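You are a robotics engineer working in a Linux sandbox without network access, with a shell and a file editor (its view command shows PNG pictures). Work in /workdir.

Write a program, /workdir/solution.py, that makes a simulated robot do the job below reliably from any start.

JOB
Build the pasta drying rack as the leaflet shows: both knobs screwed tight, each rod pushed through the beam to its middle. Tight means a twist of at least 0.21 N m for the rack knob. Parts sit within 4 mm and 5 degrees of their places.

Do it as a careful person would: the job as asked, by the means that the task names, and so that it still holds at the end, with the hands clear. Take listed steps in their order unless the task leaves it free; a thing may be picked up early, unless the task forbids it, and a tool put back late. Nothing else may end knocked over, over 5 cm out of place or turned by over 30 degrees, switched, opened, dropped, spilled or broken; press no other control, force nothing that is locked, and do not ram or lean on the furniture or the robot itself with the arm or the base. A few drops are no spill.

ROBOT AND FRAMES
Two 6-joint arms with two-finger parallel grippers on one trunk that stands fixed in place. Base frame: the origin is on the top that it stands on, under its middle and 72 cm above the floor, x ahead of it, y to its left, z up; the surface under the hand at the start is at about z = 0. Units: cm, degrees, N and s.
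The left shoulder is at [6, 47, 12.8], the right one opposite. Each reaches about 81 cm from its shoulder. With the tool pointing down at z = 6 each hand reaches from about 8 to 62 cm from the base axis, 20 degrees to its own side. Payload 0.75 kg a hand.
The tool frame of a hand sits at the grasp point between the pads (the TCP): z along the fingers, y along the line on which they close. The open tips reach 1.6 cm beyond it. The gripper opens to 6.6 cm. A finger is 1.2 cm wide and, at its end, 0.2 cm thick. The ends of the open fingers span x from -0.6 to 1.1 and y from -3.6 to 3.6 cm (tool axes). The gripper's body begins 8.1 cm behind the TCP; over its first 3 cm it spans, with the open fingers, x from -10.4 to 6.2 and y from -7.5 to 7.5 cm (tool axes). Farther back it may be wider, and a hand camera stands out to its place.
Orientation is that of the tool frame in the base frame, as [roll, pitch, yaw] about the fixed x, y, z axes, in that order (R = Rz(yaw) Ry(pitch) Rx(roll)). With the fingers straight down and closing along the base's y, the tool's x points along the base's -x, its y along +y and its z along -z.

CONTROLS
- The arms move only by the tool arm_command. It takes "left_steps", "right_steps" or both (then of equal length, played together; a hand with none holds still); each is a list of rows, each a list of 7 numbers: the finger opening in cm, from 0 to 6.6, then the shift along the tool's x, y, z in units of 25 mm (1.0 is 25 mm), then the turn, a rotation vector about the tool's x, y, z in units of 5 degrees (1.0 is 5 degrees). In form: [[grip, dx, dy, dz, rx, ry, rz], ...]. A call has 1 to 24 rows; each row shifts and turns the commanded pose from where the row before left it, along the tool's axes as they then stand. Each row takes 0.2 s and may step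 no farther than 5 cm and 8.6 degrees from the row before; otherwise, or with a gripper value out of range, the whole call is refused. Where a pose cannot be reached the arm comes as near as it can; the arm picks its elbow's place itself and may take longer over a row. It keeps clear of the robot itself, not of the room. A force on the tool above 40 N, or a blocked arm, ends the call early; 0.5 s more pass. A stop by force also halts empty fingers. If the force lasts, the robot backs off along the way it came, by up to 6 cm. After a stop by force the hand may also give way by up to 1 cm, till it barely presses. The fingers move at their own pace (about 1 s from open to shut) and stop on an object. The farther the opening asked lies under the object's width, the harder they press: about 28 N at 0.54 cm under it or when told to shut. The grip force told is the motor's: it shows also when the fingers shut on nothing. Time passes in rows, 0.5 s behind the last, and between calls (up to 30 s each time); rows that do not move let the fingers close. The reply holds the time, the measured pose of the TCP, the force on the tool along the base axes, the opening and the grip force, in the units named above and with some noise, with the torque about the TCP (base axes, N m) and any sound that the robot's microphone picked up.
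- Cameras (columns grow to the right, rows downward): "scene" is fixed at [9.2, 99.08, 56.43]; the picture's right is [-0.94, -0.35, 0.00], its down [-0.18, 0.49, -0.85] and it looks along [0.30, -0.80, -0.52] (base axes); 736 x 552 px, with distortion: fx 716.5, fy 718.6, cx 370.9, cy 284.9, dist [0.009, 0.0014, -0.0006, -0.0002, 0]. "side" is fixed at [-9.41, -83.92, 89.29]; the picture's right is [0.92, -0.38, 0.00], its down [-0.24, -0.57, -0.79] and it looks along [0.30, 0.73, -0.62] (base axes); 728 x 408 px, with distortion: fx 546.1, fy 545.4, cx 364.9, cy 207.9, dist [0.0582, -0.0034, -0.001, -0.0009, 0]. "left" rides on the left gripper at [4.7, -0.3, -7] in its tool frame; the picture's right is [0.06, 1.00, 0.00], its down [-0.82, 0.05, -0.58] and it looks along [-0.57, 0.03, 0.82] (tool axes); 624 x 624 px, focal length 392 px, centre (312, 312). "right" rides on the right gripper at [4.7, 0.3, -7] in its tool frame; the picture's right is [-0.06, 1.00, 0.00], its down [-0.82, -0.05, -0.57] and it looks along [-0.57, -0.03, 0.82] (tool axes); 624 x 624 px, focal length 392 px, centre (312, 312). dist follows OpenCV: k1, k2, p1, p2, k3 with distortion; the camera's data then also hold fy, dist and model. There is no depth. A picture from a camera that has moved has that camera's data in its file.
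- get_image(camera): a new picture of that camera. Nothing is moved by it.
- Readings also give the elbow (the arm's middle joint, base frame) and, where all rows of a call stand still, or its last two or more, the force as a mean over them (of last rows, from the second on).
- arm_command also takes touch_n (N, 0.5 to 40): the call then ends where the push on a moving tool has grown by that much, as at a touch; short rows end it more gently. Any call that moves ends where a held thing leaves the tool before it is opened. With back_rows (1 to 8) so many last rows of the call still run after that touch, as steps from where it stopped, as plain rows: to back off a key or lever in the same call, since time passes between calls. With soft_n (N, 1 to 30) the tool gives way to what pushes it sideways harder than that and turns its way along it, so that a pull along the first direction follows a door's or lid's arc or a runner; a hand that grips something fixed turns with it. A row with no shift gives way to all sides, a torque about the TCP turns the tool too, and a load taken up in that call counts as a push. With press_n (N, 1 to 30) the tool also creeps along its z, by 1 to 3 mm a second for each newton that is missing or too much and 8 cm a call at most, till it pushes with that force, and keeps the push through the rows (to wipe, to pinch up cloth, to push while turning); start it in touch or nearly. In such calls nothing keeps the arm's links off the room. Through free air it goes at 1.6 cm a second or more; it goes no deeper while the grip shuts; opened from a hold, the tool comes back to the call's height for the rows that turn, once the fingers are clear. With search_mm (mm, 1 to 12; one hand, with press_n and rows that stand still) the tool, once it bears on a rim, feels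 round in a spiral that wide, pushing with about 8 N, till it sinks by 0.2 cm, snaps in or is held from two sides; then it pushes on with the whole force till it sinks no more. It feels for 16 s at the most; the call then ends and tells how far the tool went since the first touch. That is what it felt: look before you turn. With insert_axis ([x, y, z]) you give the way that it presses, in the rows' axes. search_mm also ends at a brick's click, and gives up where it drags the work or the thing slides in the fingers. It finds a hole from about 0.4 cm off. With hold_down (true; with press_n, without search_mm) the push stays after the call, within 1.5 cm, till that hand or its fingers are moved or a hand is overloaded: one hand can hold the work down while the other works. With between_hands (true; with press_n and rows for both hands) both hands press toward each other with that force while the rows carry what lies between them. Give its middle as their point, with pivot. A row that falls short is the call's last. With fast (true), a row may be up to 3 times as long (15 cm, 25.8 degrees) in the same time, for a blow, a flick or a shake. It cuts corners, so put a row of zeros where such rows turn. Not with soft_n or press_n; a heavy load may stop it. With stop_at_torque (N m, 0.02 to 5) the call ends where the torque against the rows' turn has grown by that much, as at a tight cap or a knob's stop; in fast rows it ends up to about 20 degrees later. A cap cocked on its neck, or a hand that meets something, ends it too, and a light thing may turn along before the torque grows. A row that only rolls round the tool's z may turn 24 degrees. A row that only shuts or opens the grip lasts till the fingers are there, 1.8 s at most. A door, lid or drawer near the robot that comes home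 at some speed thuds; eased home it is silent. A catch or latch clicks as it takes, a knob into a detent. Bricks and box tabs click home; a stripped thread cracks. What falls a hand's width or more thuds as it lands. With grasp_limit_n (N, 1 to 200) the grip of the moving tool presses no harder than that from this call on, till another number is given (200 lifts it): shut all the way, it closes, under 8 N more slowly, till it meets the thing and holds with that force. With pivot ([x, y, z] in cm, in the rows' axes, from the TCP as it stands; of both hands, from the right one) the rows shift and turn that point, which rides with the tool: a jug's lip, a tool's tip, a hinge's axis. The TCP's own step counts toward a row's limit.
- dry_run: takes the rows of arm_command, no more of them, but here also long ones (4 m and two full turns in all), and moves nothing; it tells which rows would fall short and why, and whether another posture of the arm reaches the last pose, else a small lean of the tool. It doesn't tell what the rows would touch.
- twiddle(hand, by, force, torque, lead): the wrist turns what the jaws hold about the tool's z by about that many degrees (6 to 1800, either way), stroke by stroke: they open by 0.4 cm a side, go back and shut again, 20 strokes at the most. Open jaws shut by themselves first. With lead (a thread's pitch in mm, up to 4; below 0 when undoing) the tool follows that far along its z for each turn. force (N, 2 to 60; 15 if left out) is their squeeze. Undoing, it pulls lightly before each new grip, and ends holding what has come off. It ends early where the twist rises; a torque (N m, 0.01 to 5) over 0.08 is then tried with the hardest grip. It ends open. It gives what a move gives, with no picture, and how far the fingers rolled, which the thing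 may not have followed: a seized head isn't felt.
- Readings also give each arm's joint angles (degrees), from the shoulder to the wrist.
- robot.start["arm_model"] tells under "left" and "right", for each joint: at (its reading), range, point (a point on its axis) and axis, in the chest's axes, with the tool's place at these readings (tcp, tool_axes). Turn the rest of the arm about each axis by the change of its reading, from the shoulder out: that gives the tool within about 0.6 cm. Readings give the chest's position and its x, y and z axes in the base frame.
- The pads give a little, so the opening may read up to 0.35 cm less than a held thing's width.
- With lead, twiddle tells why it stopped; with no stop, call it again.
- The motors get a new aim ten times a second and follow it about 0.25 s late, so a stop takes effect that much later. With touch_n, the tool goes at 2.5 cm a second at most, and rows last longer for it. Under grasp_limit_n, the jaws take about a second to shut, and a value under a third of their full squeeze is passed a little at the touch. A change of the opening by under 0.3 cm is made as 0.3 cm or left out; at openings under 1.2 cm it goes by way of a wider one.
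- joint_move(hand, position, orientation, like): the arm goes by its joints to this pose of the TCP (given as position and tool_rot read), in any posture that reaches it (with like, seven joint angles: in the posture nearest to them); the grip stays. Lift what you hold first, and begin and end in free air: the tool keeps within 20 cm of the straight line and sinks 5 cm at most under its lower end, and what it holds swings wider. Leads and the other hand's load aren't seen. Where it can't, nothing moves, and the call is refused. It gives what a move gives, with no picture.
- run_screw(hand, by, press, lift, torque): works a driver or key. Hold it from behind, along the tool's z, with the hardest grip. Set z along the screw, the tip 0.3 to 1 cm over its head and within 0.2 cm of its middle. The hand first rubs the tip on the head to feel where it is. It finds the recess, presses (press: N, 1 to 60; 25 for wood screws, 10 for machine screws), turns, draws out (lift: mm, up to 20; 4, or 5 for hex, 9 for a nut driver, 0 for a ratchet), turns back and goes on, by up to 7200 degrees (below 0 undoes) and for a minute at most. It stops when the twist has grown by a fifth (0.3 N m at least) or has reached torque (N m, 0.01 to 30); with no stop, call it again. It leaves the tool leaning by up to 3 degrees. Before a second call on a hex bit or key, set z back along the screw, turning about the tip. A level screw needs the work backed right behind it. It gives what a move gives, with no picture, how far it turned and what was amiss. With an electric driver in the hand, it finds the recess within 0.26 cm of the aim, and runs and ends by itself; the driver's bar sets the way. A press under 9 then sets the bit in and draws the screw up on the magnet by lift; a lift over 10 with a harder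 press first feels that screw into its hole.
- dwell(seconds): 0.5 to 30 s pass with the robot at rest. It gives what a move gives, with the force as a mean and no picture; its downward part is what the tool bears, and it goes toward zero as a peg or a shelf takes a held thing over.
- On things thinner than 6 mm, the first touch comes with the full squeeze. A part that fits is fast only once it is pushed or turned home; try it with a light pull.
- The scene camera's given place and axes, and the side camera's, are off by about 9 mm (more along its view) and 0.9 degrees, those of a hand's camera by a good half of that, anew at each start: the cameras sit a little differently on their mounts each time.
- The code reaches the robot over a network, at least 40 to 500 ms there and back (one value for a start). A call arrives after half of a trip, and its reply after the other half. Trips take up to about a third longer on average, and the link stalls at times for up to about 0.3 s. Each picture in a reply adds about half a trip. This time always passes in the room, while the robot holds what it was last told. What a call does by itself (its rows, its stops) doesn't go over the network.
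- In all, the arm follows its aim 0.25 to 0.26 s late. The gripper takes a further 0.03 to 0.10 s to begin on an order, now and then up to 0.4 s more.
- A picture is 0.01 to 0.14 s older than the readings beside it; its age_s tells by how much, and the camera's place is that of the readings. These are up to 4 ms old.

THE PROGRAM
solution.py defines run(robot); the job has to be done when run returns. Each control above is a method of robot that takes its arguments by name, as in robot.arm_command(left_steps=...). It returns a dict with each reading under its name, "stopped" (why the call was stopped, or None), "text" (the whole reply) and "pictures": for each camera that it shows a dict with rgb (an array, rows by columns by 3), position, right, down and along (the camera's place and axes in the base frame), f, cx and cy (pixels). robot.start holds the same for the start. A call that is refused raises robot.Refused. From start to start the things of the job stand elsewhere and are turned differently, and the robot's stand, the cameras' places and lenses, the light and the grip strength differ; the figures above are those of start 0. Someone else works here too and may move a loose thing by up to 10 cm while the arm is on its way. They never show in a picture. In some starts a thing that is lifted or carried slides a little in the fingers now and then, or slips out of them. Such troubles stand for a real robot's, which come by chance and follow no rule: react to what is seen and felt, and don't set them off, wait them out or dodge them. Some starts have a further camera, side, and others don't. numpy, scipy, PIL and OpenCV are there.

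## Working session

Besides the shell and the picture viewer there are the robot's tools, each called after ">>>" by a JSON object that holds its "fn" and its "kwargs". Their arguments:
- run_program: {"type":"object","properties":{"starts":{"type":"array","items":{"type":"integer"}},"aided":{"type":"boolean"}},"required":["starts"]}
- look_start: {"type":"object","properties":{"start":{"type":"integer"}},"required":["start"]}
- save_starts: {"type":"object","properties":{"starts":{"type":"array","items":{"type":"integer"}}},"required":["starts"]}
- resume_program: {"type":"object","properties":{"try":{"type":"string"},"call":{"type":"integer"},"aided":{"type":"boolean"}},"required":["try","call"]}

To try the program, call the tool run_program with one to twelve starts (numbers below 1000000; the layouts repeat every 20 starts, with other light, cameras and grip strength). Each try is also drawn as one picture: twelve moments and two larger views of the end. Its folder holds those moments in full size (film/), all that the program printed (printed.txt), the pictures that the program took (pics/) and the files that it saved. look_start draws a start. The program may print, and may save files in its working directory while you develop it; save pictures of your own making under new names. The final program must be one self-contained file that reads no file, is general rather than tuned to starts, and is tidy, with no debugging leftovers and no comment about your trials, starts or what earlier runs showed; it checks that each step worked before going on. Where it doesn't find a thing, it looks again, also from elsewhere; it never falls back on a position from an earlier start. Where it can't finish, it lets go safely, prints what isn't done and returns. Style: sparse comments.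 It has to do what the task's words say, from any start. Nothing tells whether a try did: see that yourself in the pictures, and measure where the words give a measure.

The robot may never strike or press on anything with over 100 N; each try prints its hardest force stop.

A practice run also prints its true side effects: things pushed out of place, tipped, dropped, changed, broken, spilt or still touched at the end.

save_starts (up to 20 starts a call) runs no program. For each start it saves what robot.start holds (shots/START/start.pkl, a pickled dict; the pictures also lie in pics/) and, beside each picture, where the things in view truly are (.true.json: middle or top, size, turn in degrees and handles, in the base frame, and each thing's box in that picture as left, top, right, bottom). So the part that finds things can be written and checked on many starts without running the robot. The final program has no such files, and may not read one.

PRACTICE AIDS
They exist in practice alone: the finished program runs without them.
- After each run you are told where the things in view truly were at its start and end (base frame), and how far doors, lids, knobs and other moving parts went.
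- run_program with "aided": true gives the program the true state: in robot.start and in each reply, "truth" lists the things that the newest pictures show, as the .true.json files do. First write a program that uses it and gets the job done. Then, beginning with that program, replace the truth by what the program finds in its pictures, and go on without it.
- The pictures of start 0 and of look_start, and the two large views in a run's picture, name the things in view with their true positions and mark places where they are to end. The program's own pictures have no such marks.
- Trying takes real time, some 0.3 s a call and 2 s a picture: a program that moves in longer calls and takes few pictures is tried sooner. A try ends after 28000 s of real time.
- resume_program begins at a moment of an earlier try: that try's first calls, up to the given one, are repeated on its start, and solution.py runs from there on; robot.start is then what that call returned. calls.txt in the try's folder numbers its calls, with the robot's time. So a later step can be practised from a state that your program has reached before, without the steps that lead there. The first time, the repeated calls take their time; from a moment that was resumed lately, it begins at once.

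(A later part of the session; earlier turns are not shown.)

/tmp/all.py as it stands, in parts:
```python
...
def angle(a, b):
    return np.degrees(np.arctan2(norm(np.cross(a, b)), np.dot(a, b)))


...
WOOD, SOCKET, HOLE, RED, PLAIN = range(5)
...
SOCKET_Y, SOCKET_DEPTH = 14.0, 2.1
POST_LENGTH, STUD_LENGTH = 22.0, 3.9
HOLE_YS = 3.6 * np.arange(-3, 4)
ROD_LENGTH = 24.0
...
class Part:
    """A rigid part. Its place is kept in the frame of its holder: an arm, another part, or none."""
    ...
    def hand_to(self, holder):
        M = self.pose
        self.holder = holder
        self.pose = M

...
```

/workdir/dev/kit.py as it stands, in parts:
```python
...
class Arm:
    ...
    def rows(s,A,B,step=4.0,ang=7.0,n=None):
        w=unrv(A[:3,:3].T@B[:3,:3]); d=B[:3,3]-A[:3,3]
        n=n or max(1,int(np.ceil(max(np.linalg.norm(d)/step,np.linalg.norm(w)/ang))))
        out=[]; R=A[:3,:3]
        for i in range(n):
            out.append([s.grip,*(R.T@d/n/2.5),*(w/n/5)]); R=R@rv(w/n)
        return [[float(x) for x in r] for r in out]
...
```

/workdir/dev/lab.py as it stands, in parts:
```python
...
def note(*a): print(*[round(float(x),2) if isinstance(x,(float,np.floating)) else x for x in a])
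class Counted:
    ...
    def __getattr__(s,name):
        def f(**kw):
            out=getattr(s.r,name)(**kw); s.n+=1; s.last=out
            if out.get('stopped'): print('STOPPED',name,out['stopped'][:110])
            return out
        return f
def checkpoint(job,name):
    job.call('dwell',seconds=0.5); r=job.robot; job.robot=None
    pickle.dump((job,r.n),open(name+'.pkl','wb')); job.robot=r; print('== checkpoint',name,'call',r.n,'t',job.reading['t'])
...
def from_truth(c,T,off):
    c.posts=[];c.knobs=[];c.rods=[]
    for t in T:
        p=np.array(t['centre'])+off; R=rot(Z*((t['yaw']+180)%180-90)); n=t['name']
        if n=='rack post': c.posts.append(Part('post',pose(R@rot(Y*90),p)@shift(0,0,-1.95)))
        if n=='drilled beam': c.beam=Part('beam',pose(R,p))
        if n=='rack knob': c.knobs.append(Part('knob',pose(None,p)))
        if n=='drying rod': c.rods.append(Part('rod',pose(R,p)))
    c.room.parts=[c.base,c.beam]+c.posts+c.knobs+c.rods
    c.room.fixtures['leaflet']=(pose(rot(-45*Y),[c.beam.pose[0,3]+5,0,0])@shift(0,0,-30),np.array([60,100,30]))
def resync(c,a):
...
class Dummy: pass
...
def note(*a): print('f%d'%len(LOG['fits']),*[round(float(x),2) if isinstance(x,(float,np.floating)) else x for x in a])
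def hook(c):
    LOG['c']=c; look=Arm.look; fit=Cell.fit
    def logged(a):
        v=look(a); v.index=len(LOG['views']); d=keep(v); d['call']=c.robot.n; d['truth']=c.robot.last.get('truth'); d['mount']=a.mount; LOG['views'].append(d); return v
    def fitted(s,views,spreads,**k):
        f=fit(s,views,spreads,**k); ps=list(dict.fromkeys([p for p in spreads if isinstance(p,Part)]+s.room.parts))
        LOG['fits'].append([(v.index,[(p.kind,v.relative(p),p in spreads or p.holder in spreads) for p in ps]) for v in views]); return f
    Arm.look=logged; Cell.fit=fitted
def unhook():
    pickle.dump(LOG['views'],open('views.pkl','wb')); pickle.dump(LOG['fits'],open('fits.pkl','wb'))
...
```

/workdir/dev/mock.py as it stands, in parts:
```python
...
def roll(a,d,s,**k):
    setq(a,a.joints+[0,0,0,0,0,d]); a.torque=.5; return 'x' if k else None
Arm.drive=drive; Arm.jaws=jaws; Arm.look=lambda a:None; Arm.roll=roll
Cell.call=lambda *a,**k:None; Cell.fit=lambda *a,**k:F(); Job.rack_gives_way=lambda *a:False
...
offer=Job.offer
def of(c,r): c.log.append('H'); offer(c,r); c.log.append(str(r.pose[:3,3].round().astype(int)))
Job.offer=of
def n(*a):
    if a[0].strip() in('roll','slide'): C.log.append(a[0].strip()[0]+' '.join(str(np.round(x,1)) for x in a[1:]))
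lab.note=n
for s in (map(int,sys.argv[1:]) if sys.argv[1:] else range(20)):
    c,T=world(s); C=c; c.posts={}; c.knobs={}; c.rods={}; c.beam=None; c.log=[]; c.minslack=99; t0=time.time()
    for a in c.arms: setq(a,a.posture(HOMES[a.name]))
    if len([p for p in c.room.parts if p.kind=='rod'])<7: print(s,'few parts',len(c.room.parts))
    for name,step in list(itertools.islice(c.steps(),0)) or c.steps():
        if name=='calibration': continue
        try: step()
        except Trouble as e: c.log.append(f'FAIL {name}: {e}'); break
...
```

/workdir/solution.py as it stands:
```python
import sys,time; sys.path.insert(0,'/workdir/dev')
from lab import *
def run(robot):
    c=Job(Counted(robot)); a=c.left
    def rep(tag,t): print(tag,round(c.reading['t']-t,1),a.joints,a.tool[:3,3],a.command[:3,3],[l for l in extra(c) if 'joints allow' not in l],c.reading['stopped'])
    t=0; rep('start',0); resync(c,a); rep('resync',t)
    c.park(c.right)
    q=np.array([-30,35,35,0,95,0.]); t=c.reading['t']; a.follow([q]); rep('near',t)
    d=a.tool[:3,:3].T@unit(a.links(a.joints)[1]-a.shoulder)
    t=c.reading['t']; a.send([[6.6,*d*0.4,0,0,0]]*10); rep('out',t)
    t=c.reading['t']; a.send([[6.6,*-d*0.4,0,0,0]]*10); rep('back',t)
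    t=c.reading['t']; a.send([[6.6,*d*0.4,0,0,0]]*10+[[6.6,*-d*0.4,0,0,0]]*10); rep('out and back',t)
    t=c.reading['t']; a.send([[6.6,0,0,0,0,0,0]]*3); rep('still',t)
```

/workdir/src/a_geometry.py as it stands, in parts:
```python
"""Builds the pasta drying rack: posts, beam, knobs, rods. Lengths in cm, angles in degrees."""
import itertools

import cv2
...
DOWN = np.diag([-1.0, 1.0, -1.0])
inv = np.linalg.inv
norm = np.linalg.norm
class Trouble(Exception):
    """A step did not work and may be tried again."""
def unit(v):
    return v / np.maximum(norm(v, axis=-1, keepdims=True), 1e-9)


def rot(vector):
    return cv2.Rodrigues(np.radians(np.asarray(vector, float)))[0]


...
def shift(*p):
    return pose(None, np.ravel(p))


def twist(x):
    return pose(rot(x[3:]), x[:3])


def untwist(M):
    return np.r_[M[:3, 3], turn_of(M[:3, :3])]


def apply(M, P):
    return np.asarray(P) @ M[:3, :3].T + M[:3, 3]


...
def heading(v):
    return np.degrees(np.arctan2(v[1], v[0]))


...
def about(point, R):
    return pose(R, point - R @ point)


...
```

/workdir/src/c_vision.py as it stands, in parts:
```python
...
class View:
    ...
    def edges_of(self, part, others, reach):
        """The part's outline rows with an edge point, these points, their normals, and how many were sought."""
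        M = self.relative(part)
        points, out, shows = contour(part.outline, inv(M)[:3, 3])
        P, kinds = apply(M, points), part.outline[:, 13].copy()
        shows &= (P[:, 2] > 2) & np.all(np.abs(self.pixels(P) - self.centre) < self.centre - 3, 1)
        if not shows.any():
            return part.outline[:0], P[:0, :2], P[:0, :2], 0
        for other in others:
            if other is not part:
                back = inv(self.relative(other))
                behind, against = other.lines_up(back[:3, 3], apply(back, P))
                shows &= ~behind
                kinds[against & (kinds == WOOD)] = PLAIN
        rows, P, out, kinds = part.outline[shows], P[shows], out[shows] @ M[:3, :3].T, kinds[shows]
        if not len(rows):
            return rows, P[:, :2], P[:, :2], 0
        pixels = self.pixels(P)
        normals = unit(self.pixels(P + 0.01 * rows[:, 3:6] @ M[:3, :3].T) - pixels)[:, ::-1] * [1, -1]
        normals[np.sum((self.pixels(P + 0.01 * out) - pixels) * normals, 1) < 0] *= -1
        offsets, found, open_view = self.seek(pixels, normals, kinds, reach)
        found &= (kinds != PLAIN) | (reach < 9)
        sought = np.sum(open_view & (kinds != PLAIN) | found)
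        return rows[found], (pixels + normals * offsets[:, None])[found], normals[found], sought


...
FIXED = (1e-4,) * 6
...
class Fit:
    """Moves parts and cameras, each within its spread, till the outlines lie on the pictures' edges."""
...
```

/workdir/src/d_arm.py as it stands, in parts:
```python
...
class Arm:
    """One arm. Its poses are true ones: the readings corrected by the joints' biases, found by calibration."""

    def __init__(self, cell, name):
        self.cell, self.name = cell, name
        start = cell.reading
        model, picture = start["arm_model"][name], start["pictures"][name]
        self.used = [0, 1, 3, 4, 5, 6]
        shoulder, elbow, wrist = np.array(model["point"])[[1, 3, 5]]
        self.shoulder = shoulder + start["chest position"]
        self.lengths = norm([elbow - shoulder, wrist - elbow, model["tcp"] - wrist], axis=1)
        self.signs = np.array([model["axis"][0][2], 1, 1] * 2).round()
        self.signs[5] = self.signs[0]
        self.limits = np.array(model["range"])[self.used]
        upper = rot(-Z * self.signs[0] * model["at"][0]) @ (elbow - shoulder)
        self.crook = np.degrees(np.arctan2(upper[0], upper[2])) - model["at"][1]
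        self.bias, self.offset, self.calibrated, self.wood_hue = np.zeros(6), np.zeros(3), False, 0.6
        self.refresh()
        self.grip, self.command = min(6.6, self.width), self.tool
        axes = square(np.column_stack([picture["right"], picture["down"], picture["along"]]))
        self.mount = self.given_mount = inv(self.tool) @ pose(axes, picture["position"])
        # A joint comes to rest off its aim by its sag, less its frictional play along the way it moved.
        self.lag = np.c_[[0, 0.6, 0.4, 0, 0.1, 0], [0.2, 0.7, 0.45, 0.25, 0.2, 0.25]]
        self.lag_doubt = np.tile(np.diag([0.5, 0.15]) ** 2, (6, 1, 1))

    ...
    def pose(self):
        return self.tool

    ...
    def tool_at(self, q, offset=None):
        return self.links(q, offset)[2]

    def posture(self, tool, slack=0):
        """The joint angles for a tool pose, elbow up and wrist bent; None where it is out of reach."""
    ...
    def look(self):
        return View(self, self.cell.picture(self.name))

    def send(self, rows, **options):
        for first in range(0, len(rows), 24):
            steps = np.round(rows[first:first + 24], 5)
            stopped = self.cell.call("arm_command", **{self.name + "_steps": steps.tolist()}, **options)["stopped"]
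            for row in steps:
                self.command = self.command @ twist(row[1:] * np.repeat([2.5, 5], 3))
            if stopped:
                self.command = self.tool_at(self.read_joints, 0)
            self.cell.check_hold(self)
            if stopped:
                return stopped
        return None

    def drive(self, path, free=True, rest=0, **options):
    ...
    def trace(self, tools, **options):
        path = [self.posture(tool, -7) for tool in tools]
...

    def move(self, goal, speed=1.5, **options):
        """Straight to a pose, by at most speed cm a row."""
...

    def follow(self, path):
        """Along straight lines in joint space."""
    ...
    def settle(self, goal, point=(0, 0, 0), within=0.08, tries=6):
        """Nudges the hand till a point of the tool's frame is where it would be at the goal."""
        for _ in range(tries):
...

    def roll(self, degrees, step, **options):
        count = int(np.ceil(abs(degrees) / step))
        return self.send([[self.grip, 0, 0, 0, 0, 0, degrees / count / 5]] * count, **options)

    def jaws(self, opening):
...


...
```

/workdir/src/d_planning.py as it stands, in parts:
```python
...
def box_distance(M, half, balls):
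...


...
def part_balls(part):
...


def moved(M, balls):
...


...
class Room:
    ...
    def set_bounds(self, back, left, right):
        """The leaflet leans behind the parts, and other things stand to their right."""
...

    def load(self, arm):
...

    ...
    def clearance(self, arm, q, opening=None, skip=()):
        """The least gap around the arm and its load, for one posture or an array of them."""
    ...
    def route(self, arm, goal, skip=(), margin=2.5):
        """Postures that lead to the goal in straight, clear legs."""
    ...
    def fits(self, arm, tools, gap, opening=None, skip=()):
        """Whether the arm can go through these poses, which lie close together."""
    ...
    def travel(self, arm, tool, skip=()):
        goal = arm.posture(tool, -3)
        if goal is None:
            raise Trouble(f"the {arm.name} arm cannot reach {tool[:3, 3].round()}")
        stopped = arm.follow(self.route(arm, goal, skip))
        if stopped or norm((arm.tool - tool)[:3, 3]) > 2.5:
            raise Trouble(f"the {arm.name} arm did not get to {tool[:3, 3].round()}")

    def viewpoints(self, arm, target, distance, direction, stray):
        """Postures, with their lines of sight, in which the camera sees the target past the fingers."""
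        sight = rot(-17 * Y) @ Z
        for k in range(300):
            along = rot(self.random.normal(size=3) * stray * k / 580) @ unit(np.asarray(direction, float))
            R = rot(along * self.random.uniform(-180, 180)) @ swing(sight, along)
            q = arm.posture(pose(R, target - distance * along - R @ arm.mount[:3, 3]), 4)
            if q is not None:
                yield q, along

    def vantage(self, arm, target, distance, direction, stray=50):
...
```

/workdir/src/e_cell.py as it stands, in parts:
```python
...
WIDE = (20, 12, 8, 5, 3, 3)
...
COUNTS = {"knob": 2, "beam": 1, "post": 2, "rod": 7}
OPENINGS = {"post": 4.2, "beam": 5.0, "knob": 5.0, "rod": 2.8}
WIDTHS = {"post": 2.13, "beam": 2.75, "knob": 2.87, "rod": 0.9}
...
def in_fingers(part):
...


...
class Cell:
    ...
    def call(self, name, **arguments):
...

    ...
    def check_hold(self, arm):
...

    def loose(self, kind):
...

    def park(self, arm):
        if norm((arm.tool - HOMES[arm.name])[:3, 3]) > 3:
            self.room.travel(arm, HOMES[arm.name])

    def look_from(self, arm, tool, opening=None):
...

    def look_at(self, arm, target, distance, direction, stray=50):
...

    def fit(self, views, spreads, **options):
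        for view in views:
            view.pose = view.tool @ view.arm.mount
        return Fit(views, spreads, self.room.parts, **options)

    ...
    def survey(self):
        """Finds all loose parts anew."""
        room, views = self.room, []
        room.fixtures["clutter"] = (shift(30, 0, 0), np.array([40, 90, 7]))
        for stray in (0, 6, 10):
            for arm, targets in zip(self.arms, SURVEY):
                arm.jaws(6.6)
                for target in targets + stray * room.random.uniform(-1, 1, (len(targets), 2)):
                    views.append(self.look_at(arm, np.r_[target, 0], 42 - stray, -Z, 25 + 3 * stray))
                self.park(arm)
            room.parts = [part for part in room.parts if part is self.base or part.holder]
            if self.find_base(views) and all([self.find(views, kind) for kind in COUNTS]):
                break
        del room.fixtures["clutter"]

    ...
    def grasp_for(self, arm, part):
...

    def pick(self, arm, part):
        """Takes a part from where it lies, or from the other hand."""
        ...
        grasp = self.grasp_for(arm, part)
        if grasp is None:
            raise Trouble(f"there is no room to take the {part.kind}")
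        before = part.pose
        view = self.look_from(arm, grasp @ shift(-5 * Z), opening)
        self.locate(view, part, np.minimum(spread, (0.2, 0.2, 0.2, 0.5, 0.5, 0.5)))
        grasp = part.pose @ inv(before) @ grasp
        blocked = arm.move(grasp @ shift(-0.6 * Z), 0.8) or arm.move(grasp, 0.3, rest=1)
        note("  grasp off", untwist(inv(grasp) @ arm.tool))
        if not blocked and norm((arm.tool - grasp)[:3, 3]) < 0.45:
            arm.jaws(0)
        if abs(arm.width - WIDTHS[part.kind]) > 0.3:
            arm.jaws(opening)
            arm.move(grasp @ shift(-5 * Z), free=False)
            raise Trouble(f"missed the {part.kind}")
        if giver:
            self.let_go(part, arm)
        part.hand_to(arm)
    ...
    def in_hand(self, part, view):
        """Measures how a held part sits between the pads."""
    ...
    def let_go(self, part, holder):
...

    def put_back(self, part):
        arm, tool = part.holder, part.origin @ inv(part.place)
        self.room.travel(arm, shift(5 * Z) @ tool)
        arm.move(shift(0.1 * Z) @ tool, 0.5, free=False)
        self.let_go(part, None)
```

```bash
cd /workdir; mkdir -p old; cp -r src old/src_034; python - <<'E'
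import re
def sub(f,a,b,n=1):
    s=open(f).read(); assert s.count(a)>=1,(f,a); open(f,'w').write(s.replace(a,b) if n==0 else s.replace(a,b,n))
f='src/d_arm.py'
sub(f,"self.grip, self.command = min(6.6, self.width), self.tool\n","self.grip, self.command, self.adrift = min(6.6, self.width), self.tool, True\n")
sub(f,'''            steps = np.round(rows[first:first + 24], 5)
            stopped = self.cell.call("arm_command", **{self.name + "_steps": steps.tolist()}, **options)["stopped"]
            for row in steps:
                self.command = self.command @ twist(row[1:] * np.repeat([2.5, 5], 3))
            if stopped:
                self.command = self.tool_at(self.read_joints, 0)
            self.cell.check_hold(self)
            if stopped:
                return stopped
        return None
''','''            steps, began = np.round(rows[first:first + 24], 5), self.cell.reading["t"]
            reply = self.cell.call("arm_command", **{self.name + "_steps": steps.tolist()}, **options)
            for row in steps:
                self.command = self.command @ twist(row[1:] * np.repeat([2.5, 5], 3))
            measured = self.tool_at(self.read_joints, 0)
            cut_short = reply["t"] - began < 0.2 * len(steps) + 0.35 or norm((measured - self.command)[:3, 3]) > 4
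            stopped = bool(reply["stopped"] or cut_short)
            if stopped:
                note("  stop", self.name, cut_short, reply["t"] - began, len(steps), (measured - self.command)[:3, 3])
                self.command, self.adrift = measured, True
            self.cell.check_hold(self)
            if stopped:
                return True
        return False

    def anchor(self):
        """Rows count from the commanded pose, which a stop leaves unknown: this sets it anew."""
        aim = self.tool_at(self.read_joints - self.lag[:, 0], 0)
        with contextlib.suppress(self.cell.robot.Refused):
            self.cell.call("joint_move", hand=self.name, position=aim[:3, 3].tolist(),
                           orientation=Rotation.from_matrix(aim[:3, :3]).as_euler("xyz", degrees=True).tolist(),
                           like=self.cell.reading[self.name + "_joint angles"])
            self.command, self.adrift = aim, False
        note("  anchor", self.name, not self.adrift, untwist(inv(aim) @ self.tool_at(self.read_joints, 0)))
''')
sub(f,'''    def roll(self, degrees, step, **options):
        count = int(np.ceil(abs(degrees) / step))
        return self.send([[self.grip, 0, 0, 0, 0, 0, degrees / count / 5]] * count, **options)''','''    def roll(self, degrees, step, rest=0, **options):
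        count = int(np.ceil(abs(degrees) / step))
        return self.send([[self.grip, 0, 0, 0, 0, 0, degrees / count / 5]] * count + [[self.grip] + [0] * 6] * rest, **options)''')
sub('src/a_geometry.py',"import itertools\n","import contextlib\nimport itertools\n")
f='src/d_planning.py'
sub(f,'''        stopped = arm.follow(self.route(arm, goal, skip))
        if stopped or norm((arm.tool - tool)[:3, 3]) > 2.5:
''','''        if arm.adrift and self.clearance(arm, arm.joints) > 1:
            arm.anchor()
        if arm.follow(self.route(arm, goal, skip)) or norm((arm.tool - tool)[:3, 3]) > 2.5:
''')
sub(f,"R @ arm.mount[:3, 3]), 4)","R @ arm.mount[:3, 3]), 7)")
f='src/c_vision.py'
sub(f,"sought = np.sum(open_view & (kinds != PLAIN) | found)","sought = np.sum(open_view & (kinds != PLAIN) & (kinds != HOLE) | found)")
f='src/e_cell.py'
sub(f,'''                arm.jaws(6.6)
                for target in targets''','''                self.open_if_empty(arm)
                for target in targets''')
sub(f,'''    def park(self, arm):''','''    def open_if_empty(self, arm):
        if not self.room.load(arm):
            arm.jaws(6.6)

    def park(self, arm):''')
sub(f,'''        note("  grasp off", untwist(inv(grasp) @ arm.tool))
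''','''        if not blocked:
            arm.settle(grasp, within=0.2, tries=2)
        note("  grasp off", untwist(inv(grasp) @ arm.tool))
''')
s=open(f).read(); i=s.index("    def put_back")
open(f,'w').write(s[:i]+'''    def put_down(self, part):
        """Lays a held part where it came from, or else on a free spot."""
        arm, room = part.holder, self.room
        boxes = [other.box for other in room.parts if other is not part]
        spot = part.origin
        for _ in range(500):
            tool, balls = shift(0.1 * Z) @ spot @ inv(part.place), moved(spot, part_balls(part))
            if (min(box_distance(*box, balls).min() for box in boxes) > 0.8 and
                    room.fits(arm, [shift(5 * Z) @ tool, tool, tool @ shift(-5 * Z)], 0.1, OPENINGS[part.kind], [part])):
                room.travel(arm, shift(5 * Z) @ tool)
                arm.move(tool, 0.5, free=False)
                return self.let_go(part, None)
            boxes += [box for box in room.fixtures.values() if spot is part.origin]
            spot = pose(rot(room.random.uniform(-180, 180) * Z) @ part.origin[:3, :3],
                        (*room.random.uniform((15, -10), (45, 60)), part.half.min()))
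        raise Trouble(f"there is no room to lay the {part.kind} down")

    def back_off(self):
        """Opens the hands that carry nothing, and takes them off the work."""
        self.base.hand_to(None)
        for arm in self.arms:
            if not self.room.load(arm):
                arm.jaws(max(arm.grip, min(arm.width + 1.8, 6.6)))
                if self.room.clearance(arm, arm.joints) < 1:
                    arm.move(arm.tool @ shift(-5 * Z), 1.0, free=False)
''')
E
cat > src/f_job.py <<'E'


# The job. Posts and beam are placed in the frame of the base, knobs and rods in that of the beam.

HEIGHTS = {"post": 1.3 - SOCKET_DEPTH + POST_LENGTH / 2, "beam": 1.3 - SOCKET_DEPTH + POST_LENGTH + 1.4, "knob": 2.6, "rod": 0}
ENDS = {"right": -SOCKET_Y, "left": SOCKET_Y}
SCREWING_REACH = 45.5
ROD_DEPTH = ROD_LENGTH / 2 + 1.4
# For each kind: the camera's distance, its lines of sight, the part's spread, and offsets to search from.
INSPECTIONS = {
    "post": (32, [(0.8, -0.4, -1), (0.8, 0.3, -0.8)], (0.15, 0.15, 0.3, 0.7, 0.7, 2), [0 * Z]),
    "beam": (28, [(1, -0.4, -0.8), (1, 0.2, -1.2)], (0.3, 0.3, 0.4, 1, 1, 1), [0 * Z, Z]),
    "knob": (20, [(1, -0.6, -0.6), (1, 0.1, -0.8)], (0.05, 0.05, 0.5, 1, 1, 0.1), [0 * Z, 0.8 * Z]),
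    "rod": (26, [(0.5, -0.3, -1), (0, -0.4, -1)], (1, 0.05, 0.05, 0.1, 1.5, 1.5), np.outer(np.arange(-7.5, 3.1, 1.5), X)),
}


class Job(Cell):
    def __init__(self, robot):
        super().__init__(robot)
        self.rack, self.twists = {}, {}

    @property
    def beam(self):
        return self.rack.get(("beam", 0))

    def seat(self, kind, y):
        return self.base if kind in ("post", "beam") else self.beam, shift(0, y, HEIGHTS[kind])

    def install(self, part, y):
        part.holder, part.place = self.seat(part.kind, y)
        self.rack[part.kind, y] = part

    def take_stock(self):
        self.survey()
        if len(self.room.parts) <= sum(COUNTS.values()):
            raise Trouble("not all parts are to be seen")
        rods, beams = self.loose("rod"), self.loose("beam")
        ends = np.vstack([apply(rod.pose, [ROD_LENGTH / 2 * X, -ROD_LENGTH / 2 * X]) for rod in rods])
        back = max(beams[0].pose[0, 3] + 5, 47)
        studs = [apply(post.pose, (POST_LENGTH / 2 + STUD_LENGTH) * Z) for post in self.loose("post")]
        left = min([100] + [stud[1] - 3 for stud in studs if stud[0] > back + 2])
        self.room.set_bounds(back, left, np.mean(sorted(ends[:, 1])[:2]) - 4.5)
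        middle = np.mean([rod.pose[:3, 3] for rod in rods], 0)
        self.room.fixtures["rest"] = (pose(rods[0].pose[:3, :3], (*middle[:2], 0)), np.array([8.7, 13.5, 0.4]))

    def fetch(self, kind):
        """The left hand takes a loose part; a rod beyond its reach comes by way of the right hand."""
        held = [part for part in self.room.parts if part.holder in self.arms]
        if held:
            part = held[0]
        else:
            choices = itertools.product(self.arms[:1 + (kind == "rod")], sorted(self.loose(kind), key=lambda p: -p.pose[1, 3]))
            arm, part = next((choice for choice in choices if self.grasp_for(*choice) is not None), (None, None))
            if part is None:
                raise Trouble(f"there is no {kind} that can be taken")
            self.pick(arm, part)
        if part.holder is self.right:
            self.offer(part)
            self.pick(self.left, part)
        return part

    def offer(self, rod):
        """The right hand holds a rod where the left can take it."""
        room, right = self.room, self.right
        joints, tool = right.joints, right.tool
        for k in range(400):
            middle = np.array([26, 0, 14]) + room.random.normal(size=3) * [4, 5, 3] * k / 100
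            offered = pose(rot(room.random.normal() * k / 8 * Z) @ rot(room.random.uniform(55, 75) * X), middle) @ inv(rod.place)
            if room.fits(right, [offered, offered @ shift(-5 * Z)], 3):
                right.joints, right.tool = right.posture(offered), offered
                grasp = self.grasp_for(self.left, rod)
                roomy = grasp is not None and room.fits(self.left, [grasp], 2, skip=[rod])
                right.joints, right.tool = joints, tool
                if roomy:
                    return self.in_hand(rod, self.look_from(right, offered))
        raise Trouble("there is no room to hand a rod over")

    def sight_rack(self, views):
        """Measures the base and then the beam, which sways with the posts."""
        base, beam = self.base, self.beam
        base.pose = before = pose(rot(heading(base.pose[:3, 0]) * Z), (*base.pose[:2, 3], 1.3))
        if beam:
            self.install(beam, 0)
        fit = self.fit(views, {base: (0.5, 0.5, 0.1, 0.1, 0.1, 2)})
        note("  rack", fit.share(base), len(fit.matched[base]), untwist(inv(before) @ base.pose))
        if beam:
            fit = self.fit(views, {beam: (0.3, 0.2, 0.08, 0.15, 0.5, 0.6)})
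            note("  beam", fit.share(beam), len(fit.matched[beam]), untwist(shift(-HEIGHTS["beam"] * Z) @ beam.place))
        if fit.share(beam or base) < 0.65:
            base.pose = before
            raise Trouble("the rack is not where it was")

    def inspect(self, kind, y):
        """How far the part at a seat of the rack is off its place; None if it is not there."""
        room, (holder, place) = self.room, self.seat(kind, y)
        distance, directions, spread, offsets = INSPECTIONS[kind]
        self.left.jaws(6.6)
        views = [self.look_at(self.left, (holder.pose @ place)[:3, 3], distance, self.base.pose[:3, :3] @ direction, 30)
                 for direction in directions]
        if (kind, y) in self.rack:
            self.rack.pop((kind, y)).hand_to(None)
        self.sight_rack(views)
        others, options = [part for part in room.parts if part.holder or part.pose[2, 3] < 4], []
        for offset in offsets:
            part = Part(kind, place @ shift(offset))
            part.holder = holder
            fit = self.fit(views, {part: spread}, others)
            options.append((len(fit.matched[part]), fit.share(part), fit.doubt(part)[:3].max(), part))
        count, share, doubt, part = max(options, key=lambda option: option[0])
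        note("  inspect", kind, y, count, share, doubt, untwist(inv(place) @ part.place))
        if share < 0.6:
            return None
        room.parts, self.rack[kind, y] = others + [part], part
        if doubt > 0.25:
            raise Trouble(f"cannot make out how the {kind} sits")
        return untwist(inv(place) @ part.place)

    def post_stands(self, y):
        off = self.inspect("post", y)
        return off is not None and abs(off[2]) < 0.4 and norm(off[3:5]) < 3

    def beam_sits(self, y):
        off = self.inspect("beam", y)
        return off is not None and abs(off[2]) < 0.25 and norm(off[3:]) < 2.5

    def knob_is_tight(self, y):
        off = self.inspect("knob", y)
        return off is not None and abs(off[2]) < 0.3 and self.twists.get(y, 0) > 0.24

    def rod_is_centred(self, y):
        off = self.inspect("rod", y)
        return off is not None and abs(off[0]) < 0.25

    def set_post(self, y):
        arm, room, base = self.left, self.room, self.base
        post = self.fetch("post")

        def socket(turn):
            return base.pose @ pose(rot(turn * Z), (0, y, 1.3))

        def holding(turn, *foot):
            return socket(turn) @ shift(foot) @ shift(POST_LENGTH / 2 * Z) @ inv(post.place)

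        looks = ((-6, -5, 4), (-6, 5, 4), (2.2, 0, 2.5))
        turns = [turn for turn in (-90, 0, 90, 180)
                 if room.fits(arm, [holding(turn, *foot) for foot in looks + ((0, 0, -1.4),)], 0.5, skip=[post])]
        if not turns:
            raise Trouble("there is no way to the socket")
        turn = turns[0]
        room.travel(arm, holding(turn, *looks[0]))
        for _ in range(4):
            views = []
            for foot in looks:
                arm.move(holding(turn, *foot), rest=2)
                views.append(arm.look())
                self.in_hand(post, views[-1])
            self.sight_rack(views)
            hover = holding(turn, -0.05, 0, 0.5)
            arm.move(hover, 0.5)
            arm.settle(hover, apply(post.place, -POST_LENGTH / 2 * Z), 0.1, 3)
            for z in (0.2, -0.2, -0.5, -0.8, -1.2):
                arm.move(holding(turn, -0.05, 0, z), 0.1, free=z > 0)
                foot = apply(inv(socket(turn)) @ post.pose, -POST_LENGTH / 2 * Z)
                if foot[2] > z + 0.55:
                    break
            note("  foot", foot)
            if foot[2] < -0.6:
                break
            arm.move(shift(2.5 * Z) @ arm.tool, 0.3, free=False)
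        else:
            raise Trouble("the post does not go in")
        self.install(post, y)
        arm.jaws(3.0)
        arm.jaws(5.0)
        arm.move(arm.tool @ shift(-5 * Z))

    def stretch(self, base):
        return norm((apply(base, -SOCKET_Y * Y) - self.left.shoulder)[:2])

    def within_reach(self):
        return self.stretch(self.base.pose) < SCREWING_REACH + 1.5

    def draw_near(self):
        """Slides the base till the left hand can reach down on both studs."""
        arm, room, base, post = self.left, self.room, self.base, self.rack["post", SOCKET_Y]

        def clear(way):
            balls = [moved(part.pose, part_balls(part)) for part in room.parts if part is not base and not part.holder]
            return min(box_distance(base.pose @ shift(s * way), base.half, np.vstack(balls)).min() for s in (0.3, 0.6, 1))

        def grip(turn, M):
            return M @ pose(rot(turn * Z) @ rot(-58 * Y) @ rot(180 * Z) @ DOWN, (0, SOCKET_Y, 6.2))

        if self.within_reach():
            return
        self.survey()
        ways = [next((way for way in np.outer(np.arange(1, 40, 0.5), rot(bend * Z) @ Y)
                      if self.stretch(base.pose @ shift(way)) < SCREWING_REACH), None) for bend in (0, 6, -6, 12, -12, 18, 26)]
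        ways = sorted((way for way in ways if way is not None), key=lambda way: -min(clear(way), 1.0))
        for way, turn in itertools.product(ways, (-90, 0, 90)):
            tools = [grip(turn, base.pose @ shift(s * way)) for s in np.linspace(0, 1, 5)]
            if room.fits(arm, [tools[0] @ shift(-5 * Z)] + tools + [tools[-1] @ shift(-5 * Z)], 0.3, 5.0, [post]):
                break
        else:
            raise Trouble("the base cannot be drawn nearer")
        note("  slide", way, clear(way), turn)
        self.sight_rack([self.look_from(arm, tools[0] @ shift(-5 * Z), 5.0)])
        arm.move(grip(turn, base.pose), 0.8, rest=1)
        arm.jaws(0)
        base.hand_to(arm)
        arm.move(grip(turn, base.pose @ shift(way + 0.7 * unit(way))), 0.4, free=False)
        self.let_go(base, None)
        self.sight_rack([self.look_at(arm, base.pose[:3, 3], 38, -Z)])

    def set_beam(self, y):
        arm, room, base = self.left, self.room, self.base
        if not room.load(arm) and not all(map(self.post_stands, ENDS.values())):
            raise Trouble("a post does not stand right")
        beam = self.fetch("beam")

        def seat():
            a, b = (apply(self.rack["post", end].pose, (POST_LENGTH / 2 + STUD_LENGTH) * Z) for end in ENDS.values())
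            return pose(rot((heading(b - a) - 90) * Z), (*(a + b)[:2] / 2, base.pose[2, 3] + HEIGHTS["beam"]))

        def holding(lift):
            return seat() @ shift(lift * Z) @ inv(beam.place)

        def watch():
            views = [self.right.look(), arm.look()]
            before = beam.place
            fit = self.fit(views, {beam: in_fingers(beam), base: FIXED, views[0]: (0.5,) * 3 + (1,) * 3}, reaches=WIDE)
            note("  watch", fit.share(beam), fit.share(self.rack["post", -SOCKET_Y]), untwist(inv(before) @ beam.place), fit.doubt(beam))
            return untwist(inv(seat()) @ beam.pose)

        room.travel(arm, holding(STUD_LENGTH + 2))
        self.right.jaws(6.6)
        room.travel(self.right, room.vantage(self.right, apply(seat(), -8 * Y), 26, seat()[:3, :3] @ (1, 0.4, -0.2), 35))
        self.call("dwell", seconds=0.5)
        for _ in range(4):
            watch()
            arm.move(holding(STUD_LENGTH + 0.7), 0.4, rest=2)
            watch()
            arm.settle(holding(STUD_LENGTH + 0.4), within=0.06)
            arm.move(holding(STUD_LENGTH - 1.3), 0.15, free=False)
            off = watch()
            note("  beam off", off)
            if off[2] < STUD_LENGTH - 0.7 and abs(off[3]) < 1.5:
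                break
            arm.move(holding(STUD_LENGTH + 1.5), 0.3, free=False)
        else:
            raise Trouble("the beam does not go over the studs")
        arm.move(holding(0.2), 0.15, free=False)
        self.let_go(beam, base)
        self.install(beam, y)
        for end in ENDS.values():
            self.install(self.rack["post", end], end)
        self.park(self.right)

    def over_stud(self, y, height, roll, held=Z):
        """The tool points down with its last joint at roll; the held point is above the knob's seat."""
        point = apply(self.beam.pose, (0, y, HEIGHTS["knob"] + height))
        q = self.left.posture(pose(DOWN, point + Z), -360)
        if q is None:
            raise Trouble("the stud is out of reach")
        R = self.left.tool_at([*q[:5], roll])[:3, :3]
        return pose(R, point - R @ held)

    def start_knob(self, y):
        arm, knob = self.left, self.fetch("knob")
        views = [self.look_from(arm, self.over_stud(y, 3.5, roll)) for roll in (-50, -140)]
        self.in_hand(knob, views[-1])
        self.sight_rack(views)
        held = knob.place[:3, 3]
        arm.move(self.over_stud(y, 1.6, -140, held), 0.4)
        arm.settle(self.over_stud(y, 1.5, -140, held), held)
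        arm.move(self.over_stud(y, 0.4, -140, held), 0.1, free=False)
        note("  knob at", apply(inv(self.beam.pose), knob.pose[:3, 3]))
        arm.trace([self.over_stud(y, 0.45, roll, held) for roll in range(-132, 141, 8)], free=False)
        self.install(knob, y)

    def screw_knob(self, y):
        arm, idle, tests = self.left, [], 0

        def regrip(height, roll):
            arm.jaws(4.0)
            arm.roll(roll - arm.joints[5], 20)
            arm.move(self.over_stud(y, height, roll), 0.3, rest=1)
            arm.jaws(0)
            if abs(arm.width - WIDTHS["knob"]) > 0.3:
                raise Trouble("the knob is not on its stud")

        if ("knob", y) in self.rack:
            height = self.rack["knob", y].place[2, 3] - HEIGHTS["knob"]
            self.sight_rack([self.look_from(arm, self.over_stud(y, 4.5, -140), 4.0)])
        else:
            height, self.twists[y] = 0.6, 0
            self.start_knob(y)
        for stroke in range(14):
            regrip(max(height - 0.08 * stroke, 0), -140)
            if not arm.roll(280, 12, stop_at_torque=0.08):
                idle.append(arm.torque)
                continue
            regrip(0, -100)
            twists = [0]
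            # On in small steps, till the twist is ample or the pads begin to slip.
            while 0.32 > max(twists) < twists[-1] + 0.07 and len(twists) - np.argmax(twists) < 5 and not arm.roll(3, 3, rest=2):
                twists.append(abs(arm.torque - np.median(idle or [0])))
            note("  stroke", stroke, np.array(idle), np.array(twists))
            self.twists[y], tests = max(self.twists.get(y, 0), *twists), tests + (max(twists) > 0.15)
            if max(twists) > 0.29 or tests == 3:
                break
        arm.jaws(4.5)
        arm.move(shift(5 * Z) @ arm.tool)

    def holding_rod(self, rod, y, roll, *tip):
        return self.beam.pose @ pose(rot(roll * X), (-1.4, y, 0)) @ shift(tip) @ shift(-ROD_LENGTH / 2 * X) @ inv(rod.place)

    def start_rod(self, y):
        arm, room, rod = self.left, self.room, self.fetch("rod")
        rolls = []
        for roll in range(-20, 51, 10):
            tools = [self.holding_rod(rod, y, roll, x, 0, 0) for x in np.linspace(-4, ROD_DEPTH, 16)]
            if room.fits(arm, tools + [tools[-1] @ shift(-5 * Z)], 0.2, OPENINGS["rod"], [rod]):
                joint_speed = np.abs(np.diff([arm.posture(tool) for tool in tools], axis=0)).max()
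                rolls.append((joint_speed + abs(roll) / 10, roll))
        if not rolls:
            raise Trouble("there is no way to the hole")
        roll = min(rolls)[1]
        note("  roll", roll, min(rolls)[0] - abs(roll) / 10)

        def holding(*tip):
            return self.holding_rod(rod, y, roll, *tip)

        room.travel(arm, holding(-4, 0, -1))
        for _ in range(4):
            for tip in ((-2.5, 0, -1), (-0.8, 0, -0.8)):
                arm.move(holding(*tip), 0.5, rest=2)
                view = arm.look()
                self.in_hand(rod, view)
                self.sight_rack([view])
            arm.move(holding(-0.5, 0, 0), 0.3)
            arm.settle(holding(-0.5, 0, 0), apply(rod.place, ROD_LENGTH / 2 * X), 0.06)
            arm.move(holding(2.2, 0, 0), 0.15, free=False, rest=1)
            if not self.rack_gives_way(arm.look()):
                for x in np.linspace(4, ROD_DEPTH - 2, 4):
                    arm.move(holding(x, 0, 0), 0.3, free=False)
                return rod, holding(ROD_DEPTH, 0, 0)
            arm.move(holding(-2.5, 0, 0), 0.15, free=False)
        raise Trouble("the rod does not go into its hole")

    def regrip_rod(self, y):
        """Takes hold of a rod that sits off its middle, and draws it back a little."""
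        arm, rod = self.left, self.rack["rod", y]
        grasp = self.grasp_for(arm, rod)
        if grasp is None:
            raise Trouble("there is no room to grip the rod")
        self.look_from(arm, grasp @ shift(-5 * Z), OPENINGS["rod"])
        arm.move(grasp, 0.5)
        arm.settle(grasp, within=0.06)
        arm.jaws(0)
        axis, off = rod.pose[:3, 0], rod.place[0, 3]
        goal = shift(-off * axis) @ arm.tool
        arm.move(shift(-2 * axis) @ goal, 0.3, free=False)
        return rod, goal

    def push_rod(self, y):
        arm = self.left
        rod, goal = self.regrip_rod(y) if ("rod", y) in self.rack else self.start_rod(y)
        arm.move(goal, 0.3, free=False)
        arm.settle(goal, within=0.1, tries=2)
        self.install(rod, y)
        arm.jaws(OPENINGS["rod"])
        arm.move(arm.tool @ shift(-5 * Z), 1.0)

    def rack_gives_way(self, view):
        """Whether the beam has been pushed back, as by a rod that missed its hole."""
        beam, place, options = self.beam, self.beam.place, []
        for push in (0, 0.7, 1.4, 2.1):
            beam.place = about(np.array([5.5, 0, -1.3]), rot(np.degrees(push / HEIGHTS["beam"]) * Y)) @ place
            fit = self.fit([view], {beam: (0.4, 0.2, 0.1, 0.2, 0.5, 1)}, reaches=(8, 5, 3, 3))
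            options.append((len(fit.matched[beam]), (beam.place - place)[0, 3]))
        beam.place = place
        note("  gives", np.array(options).ravel())
        return max(options)[1] > 1.3

    def keep_rod_centred(self, y):
        if not self.rod_is_centred(y):
            raise Trouble("the rod has shifted")

    def steps(self):
        """Each step's name, what does it, what checks it, and where on the rack."""
        yield "calibration", self.calibrate, None
        yield "finding the parts", self.take_stock, None
        for side, y in ENDS.items():
            yield f"the {side} post", self.set_post, self.post_stands, y
        yield "bringing the base within reach", self.draw_near, self.within_reach
        yield "the beam", self.set_beam, self.beam_sits, 0
        for side, y in ENDS.items():
            yield f"the {side} knob", self.screw_knob, self.knob_is_tight, y
        for number, y in enumerate(HOLE_YS[::-1], 1):
            yield f"rod {number}", self.push_rod, self.rod_is_centred, y

    def attempt(self, name, action, check, *where):
        """Does a step till its check passes. After trouble, all loose parts are looked for anew."""
        troubled = False
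        for count in range(7):
            try:
                if troubled and check:
                    self.back_off()
                    held = [part for part in self.room.parts if part.holder in self.arms]
                    done = not held and check(*where)
                    self.survey()
                    if done:
                        return True
                    for part in held[:count % 2 == 0]:
                        self.put_down(part)
                action(*where)
                if not check or check(*where):
                    return True
                troubled = where and not any(key[1] == where[0] and key[0] in name for key in self.rack)
                print(f"{name}: not right yet")
            except (Trouble, self.robot.Refused) as trouble:
                troubled = True
                print(f"{name}: {trouble}")
        return False
E
python - <<'E'
f='/workdir/src/e_cell.py'; s=open(f).read()
s=s.replace('''    def fit(self, views, spreads, **options):
        for view in views:
            view.pose = view.tool @ view.arm.mount
        return Fit(views, spreads, self.room.parts, **options)''','''    def fit(self, views, spreads, others=None, **options):
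        for view in views:
            view.pose = view.tool @ view.arm.mount
        return Fit(views, spreads, others or self.room.parts, **options)''')
open(f,'w').write(s)
f='/workdir/dev/lab.py'; s=open(f).read()
s=s.replace("def fitted(s,views,spreads,**k):\n        f=fit(s,views,spreads,**k); ps=list(dict.fromkeys([p for p in spreads if isinstance(p,Part)]+s.room.parts))","def fitted(s,views,spreads,others=None,**k):\n        f=fit(s,views,spreads,others,**k); ps=list(dict.fromkeys([p for p in spreads if isinstance(p,Part)]+(others or s.room.parts)))")
s=s.replace("            if out.get('stopped'): print('STOPPED',name,out['stopped'][:110])\n","            if out.get('stopped'): print('STOPPED',name,s.n,out['stopped'][:80])\n            for l in out['text'].split('\\n'):\n                if 'sound' in l or 'micro' in l: print('SOUND',s.n,l)\n")
open(f,'w').write(s)
E
```

```text
(no output)
```

```bash
cd /workdir; python - <<'E'
f='/workdir/src/f_job.py'; s=open(f).read()
i=s.index("    def keep_rod_centred")
s=s[:i]+'''    def review_rods(self):
        """Looks over all rods once more, and sets right any that has shifted."""
        views = [self.look_at(self.left, apply(self.beam.pose, y * Y), 30, (0.2, -0.3, -1), 30) for y in (7, -7)]
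        self.sight_rack(views)
        for y in HOLE_YS:
            rod = self.rack.get(("rod", y))
            seen = rod and self.fit(views, {rod: INSPECTIONS["rod"][2]}).share(rod) > 0.6
            note("  review", y, seen, rod and untwist(rod.place))
            if not (seen and abs(rod.place[0, 3]) < 0.3 or self.rod_is_centred(y) or
                    self.attempt("a shifted rod", self.push_rod, self.rod_is_centred, y)):
                raise Trouble("a rod is off its middle")

    def steps(self):
        """Each step's name, what does it, what checks it, and where on the rack."""
        yield "calibration", self.calibrate, None
        yield "finding the parts", self.take_stock, None
        for side, y in ENDS.items():
            yield f"the {side} post", self.set_post, self.post_stands, y
        yield "bringing the base within reach", self.draw_near, self.within_reach
        yield "the beam", self.set_beam, self.beam_sits, 0
        for side, y in ENDS.items():
            yield f"the {side} knob", self.screw_knob, self.knob_is_tight, y
        for number, y in enumerate(HOLE_YS[::-1], 1):
            yield f"rod {number}", self.push_rod, self.rod_is_centred, y
        yield "the last look at the rods", self.review_rods, None

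    def attempt(self, name, action, check, *where):
        """Does a step till its check passes. Before each new try, all loose parts are looked for anew."""
        for count in range(8):
            try:
                if count and check:
                    self.back_off()
                    done = not self.carried() and check(*where)
                    self.survey()
                    if done:
                        return True
                    if self.carried() and count % 2 == 0:
                        self.put_down(self.carried())
                action(*where)
                if not check or check(*where):
                    return True
                print(f"{name}: not right yet")
            except (Trouble, self.robot.Refused) as trouble:
                print(f"{name}: {trouble}")
        return False

    def stand_down(self):
        """Leaves both hands empty and clear of the work."""
        for _ in range(3):
            with contextlib.suppress(Trouble, self.robot.Refused):
                self.back_off()
                if self.carried():
                    self.put_down(self.carried())
                for arm in self.arms:
                    self.park(arm)
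                return


def run(robot):
    job = Job(robot)
    steps = list(job.steps())
    while steps and job.attempt(*steps[0]):
        steps.pop(0)
    job.stand_down()
    print("Not done: " + ", ".join(step[0] for step in steps) if steps else "The rack is built.")
'''
s=s.replace('''        held = [part for part in self.room.parts if part.holder in self.arms]
        if held:
            part = held[0]
        else:
''','''        part = self.carried()
        if not part:
''')
s=s.replace('''        arm, room, base = self.left, self.room, self.base
        post = self.fetch("post")
''','''        arm, room, base = self.left, self.room, self.base
        if ("post", y) in self.rack:
            raise Trouble("the post sticks in its socket")
        post = self.fetch("post")
''')
s=s.replace('''        if not room.load(arm) and not all(''','''        if self.beam:
            raise Trouble("the beam sticks on the studs")
        if not self.carried() and not all(''')
open(f,'w').write(s)
f='/workdir/src/e_cell.py'; s=open(f).read()
s=s.replace('''    def open_if_empty''','''    def carried(self):
        return next((part for part in self.room.parts if part.holder in self.arms), None)

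    def open_if_empty''')
s=s.replace("        self.base.hand_to(None)\n","        if self.base:\n            self.base.hand_to(None)\n")
open(f,'w').write(s)
E
cat > dev/runner.py <<'E'
import sys,time; sys.path.insert(0,'/workdir/dev')
from lab import *
def run(robot): play(Job(Counted(robot)))
E
cat >> dev/lab.py <<'E'
def play(c,first=0,last=99):
    import time,traceback
    t0=time.time(); hook(c); steps=list(c.steps())
    try:
        for k,step in list(enumerate(steps))[first:last]:
            print('##',step[0])
            if not c.attempt(*step): print('GAVE UP',step[0]); break
            checkpoint(c,f'c{k}')
        else: print('ALL DONE')
        if last==99: c.stand_down()
    except Exception: print('CRASH',traceback.format_exc()[-1500:])
    finally: unhook(); print('real',round(time.time()-t0),'cpu',round(time.process_time()),'t',c.reading['t'],'\n'*3+' '*3000)
E
cp dev/runner.py solution.py
python - <<'E'
f='/workdir/dev/mock.py'; s=open(f).read()
s=s.replace("Arm.drive=drive;","Arm.anchor=lambda a:None; Job.review_rods=lambda c:None\ndef inspect(c,kind,y):\n    holder,place=c.seat(kind,y); d,dirs,_,_=INSPECTIONS[kind]; c.left.jaws(6.6)\n    for x in dirs:\n        c.look_at(c.left,(holder.pose@place)[:3,3],d,c.base.pose[:3,:3]@x,30)\n        e=angle((holder.pose@place)[:3,3]-(c.left.tool@c.left.mount)[:3,3],c.base.pose[:3,:3]@x)\n        if e>25: c.log.append(f'{kind}{e:.0f}')\n    return np.zeros(6)\nJob.inspect=inspect\nArm.drive=drive;")
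s=s.replace("a.torque=.5; return 'x' if k else None","a.torque=.5; return 'stop_at_torque' in k")
s=s.replace("c.posts={}; c.knobs={}; c.rods={}; c.beam=None; ","")
s=s.replace("    for name,step in list(itertools.islice(c.steps(),0)) or c.steps():","    for name,step,check,*w in c.steps():").replace("try: step()","try: step(*w); assert not check or check(*w)")
s=s.replace("c.log.append(str(r.pose[:3,3].round().astype(int)))","None").replace("if a[0].strip() in('roll','slide')","if a[0].strip() in('slide',)")
open(f,'w').write(s)
f='/workdir/dev/lab.py'; s=open(f).read()
s=s.replace("c.beam=Part('beam',pose(R,p))","beam=Part('beam',pose(R,p))").replace("[c.base,c.beam]+c.posts","[c.base,beam]+c.posts").replace("[c.beam.pose[0,3]+5,0,0]","[beam.pose[0,3]+5,0,0]")
open(f,'w').write(s)
E
(python dev/mock.py 0 1 2 3 4 5 6 7 8 9 > /tmp/m1.txt 2>&1 &); python dev/mock.py 10 11 12 13 14 15 16 17 18 19 > /tmp/m2.txt 2>&1; sleep 20; cat /tmp/m1.txt /tmp/m2.txt
```

```text
0 8s slack 2 s[0. 4. 0.] 4.6 -90 H H H
1 8s slack 4
2 9s slack 0 s[ 0.  14.5  0. ] 3.4 -90 H H H H H
3 9s slack 0 s[ 0. 15.  0.] 1.5 -90 H H H H H
4 8s slack 0 s[ 0.  13.5  0. ] 2.1 -90 H H H H H
5 10s slack 1 s[0. 6. 0.] 4.2 -90 H H H H
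6 8s slack 1 s[0. 3. 0.] 3.5 -90 H H H
7 9s slack 1 s[ 0. 11.  0.] 2.0 -90 H H H H
8 7s slack 1 s[0.  2.5 0. ] 1.9 -90 H H
9 9s slack 1 s[0. 9. 0.] 3.2 -90 H H H H H
10 11s slack 1 s[0.  9.5 0. ] 2.1 -90 H H H H
11 10s slack 2 s[ 0. 12.  0.] 4.3 -90 H H H H
12 15s slack 1 s[0. 3. 0.] 2.3 -90 H H H
13 11s slack 1 s[ 0.  11.5  0. ] 2.6 -90 H H H H H
14 8s slack 1 s[0.  6.5 0. ] 1.6 -90 H H H
15 8s slack 1 s[0. 6. 0.] 6.6 -90 H H H H
16 8s slack -0 s[ 0.  13.5  0. ] 2.2 -90 H H H H H
17 8s slack 1 s[0.  9.5 0. ] 3.5 -90 H H H H
18 10s slack 3
19 11s slack 2 s[ 0.  12.5  0. ] 4.5 -90 H H H H H
```

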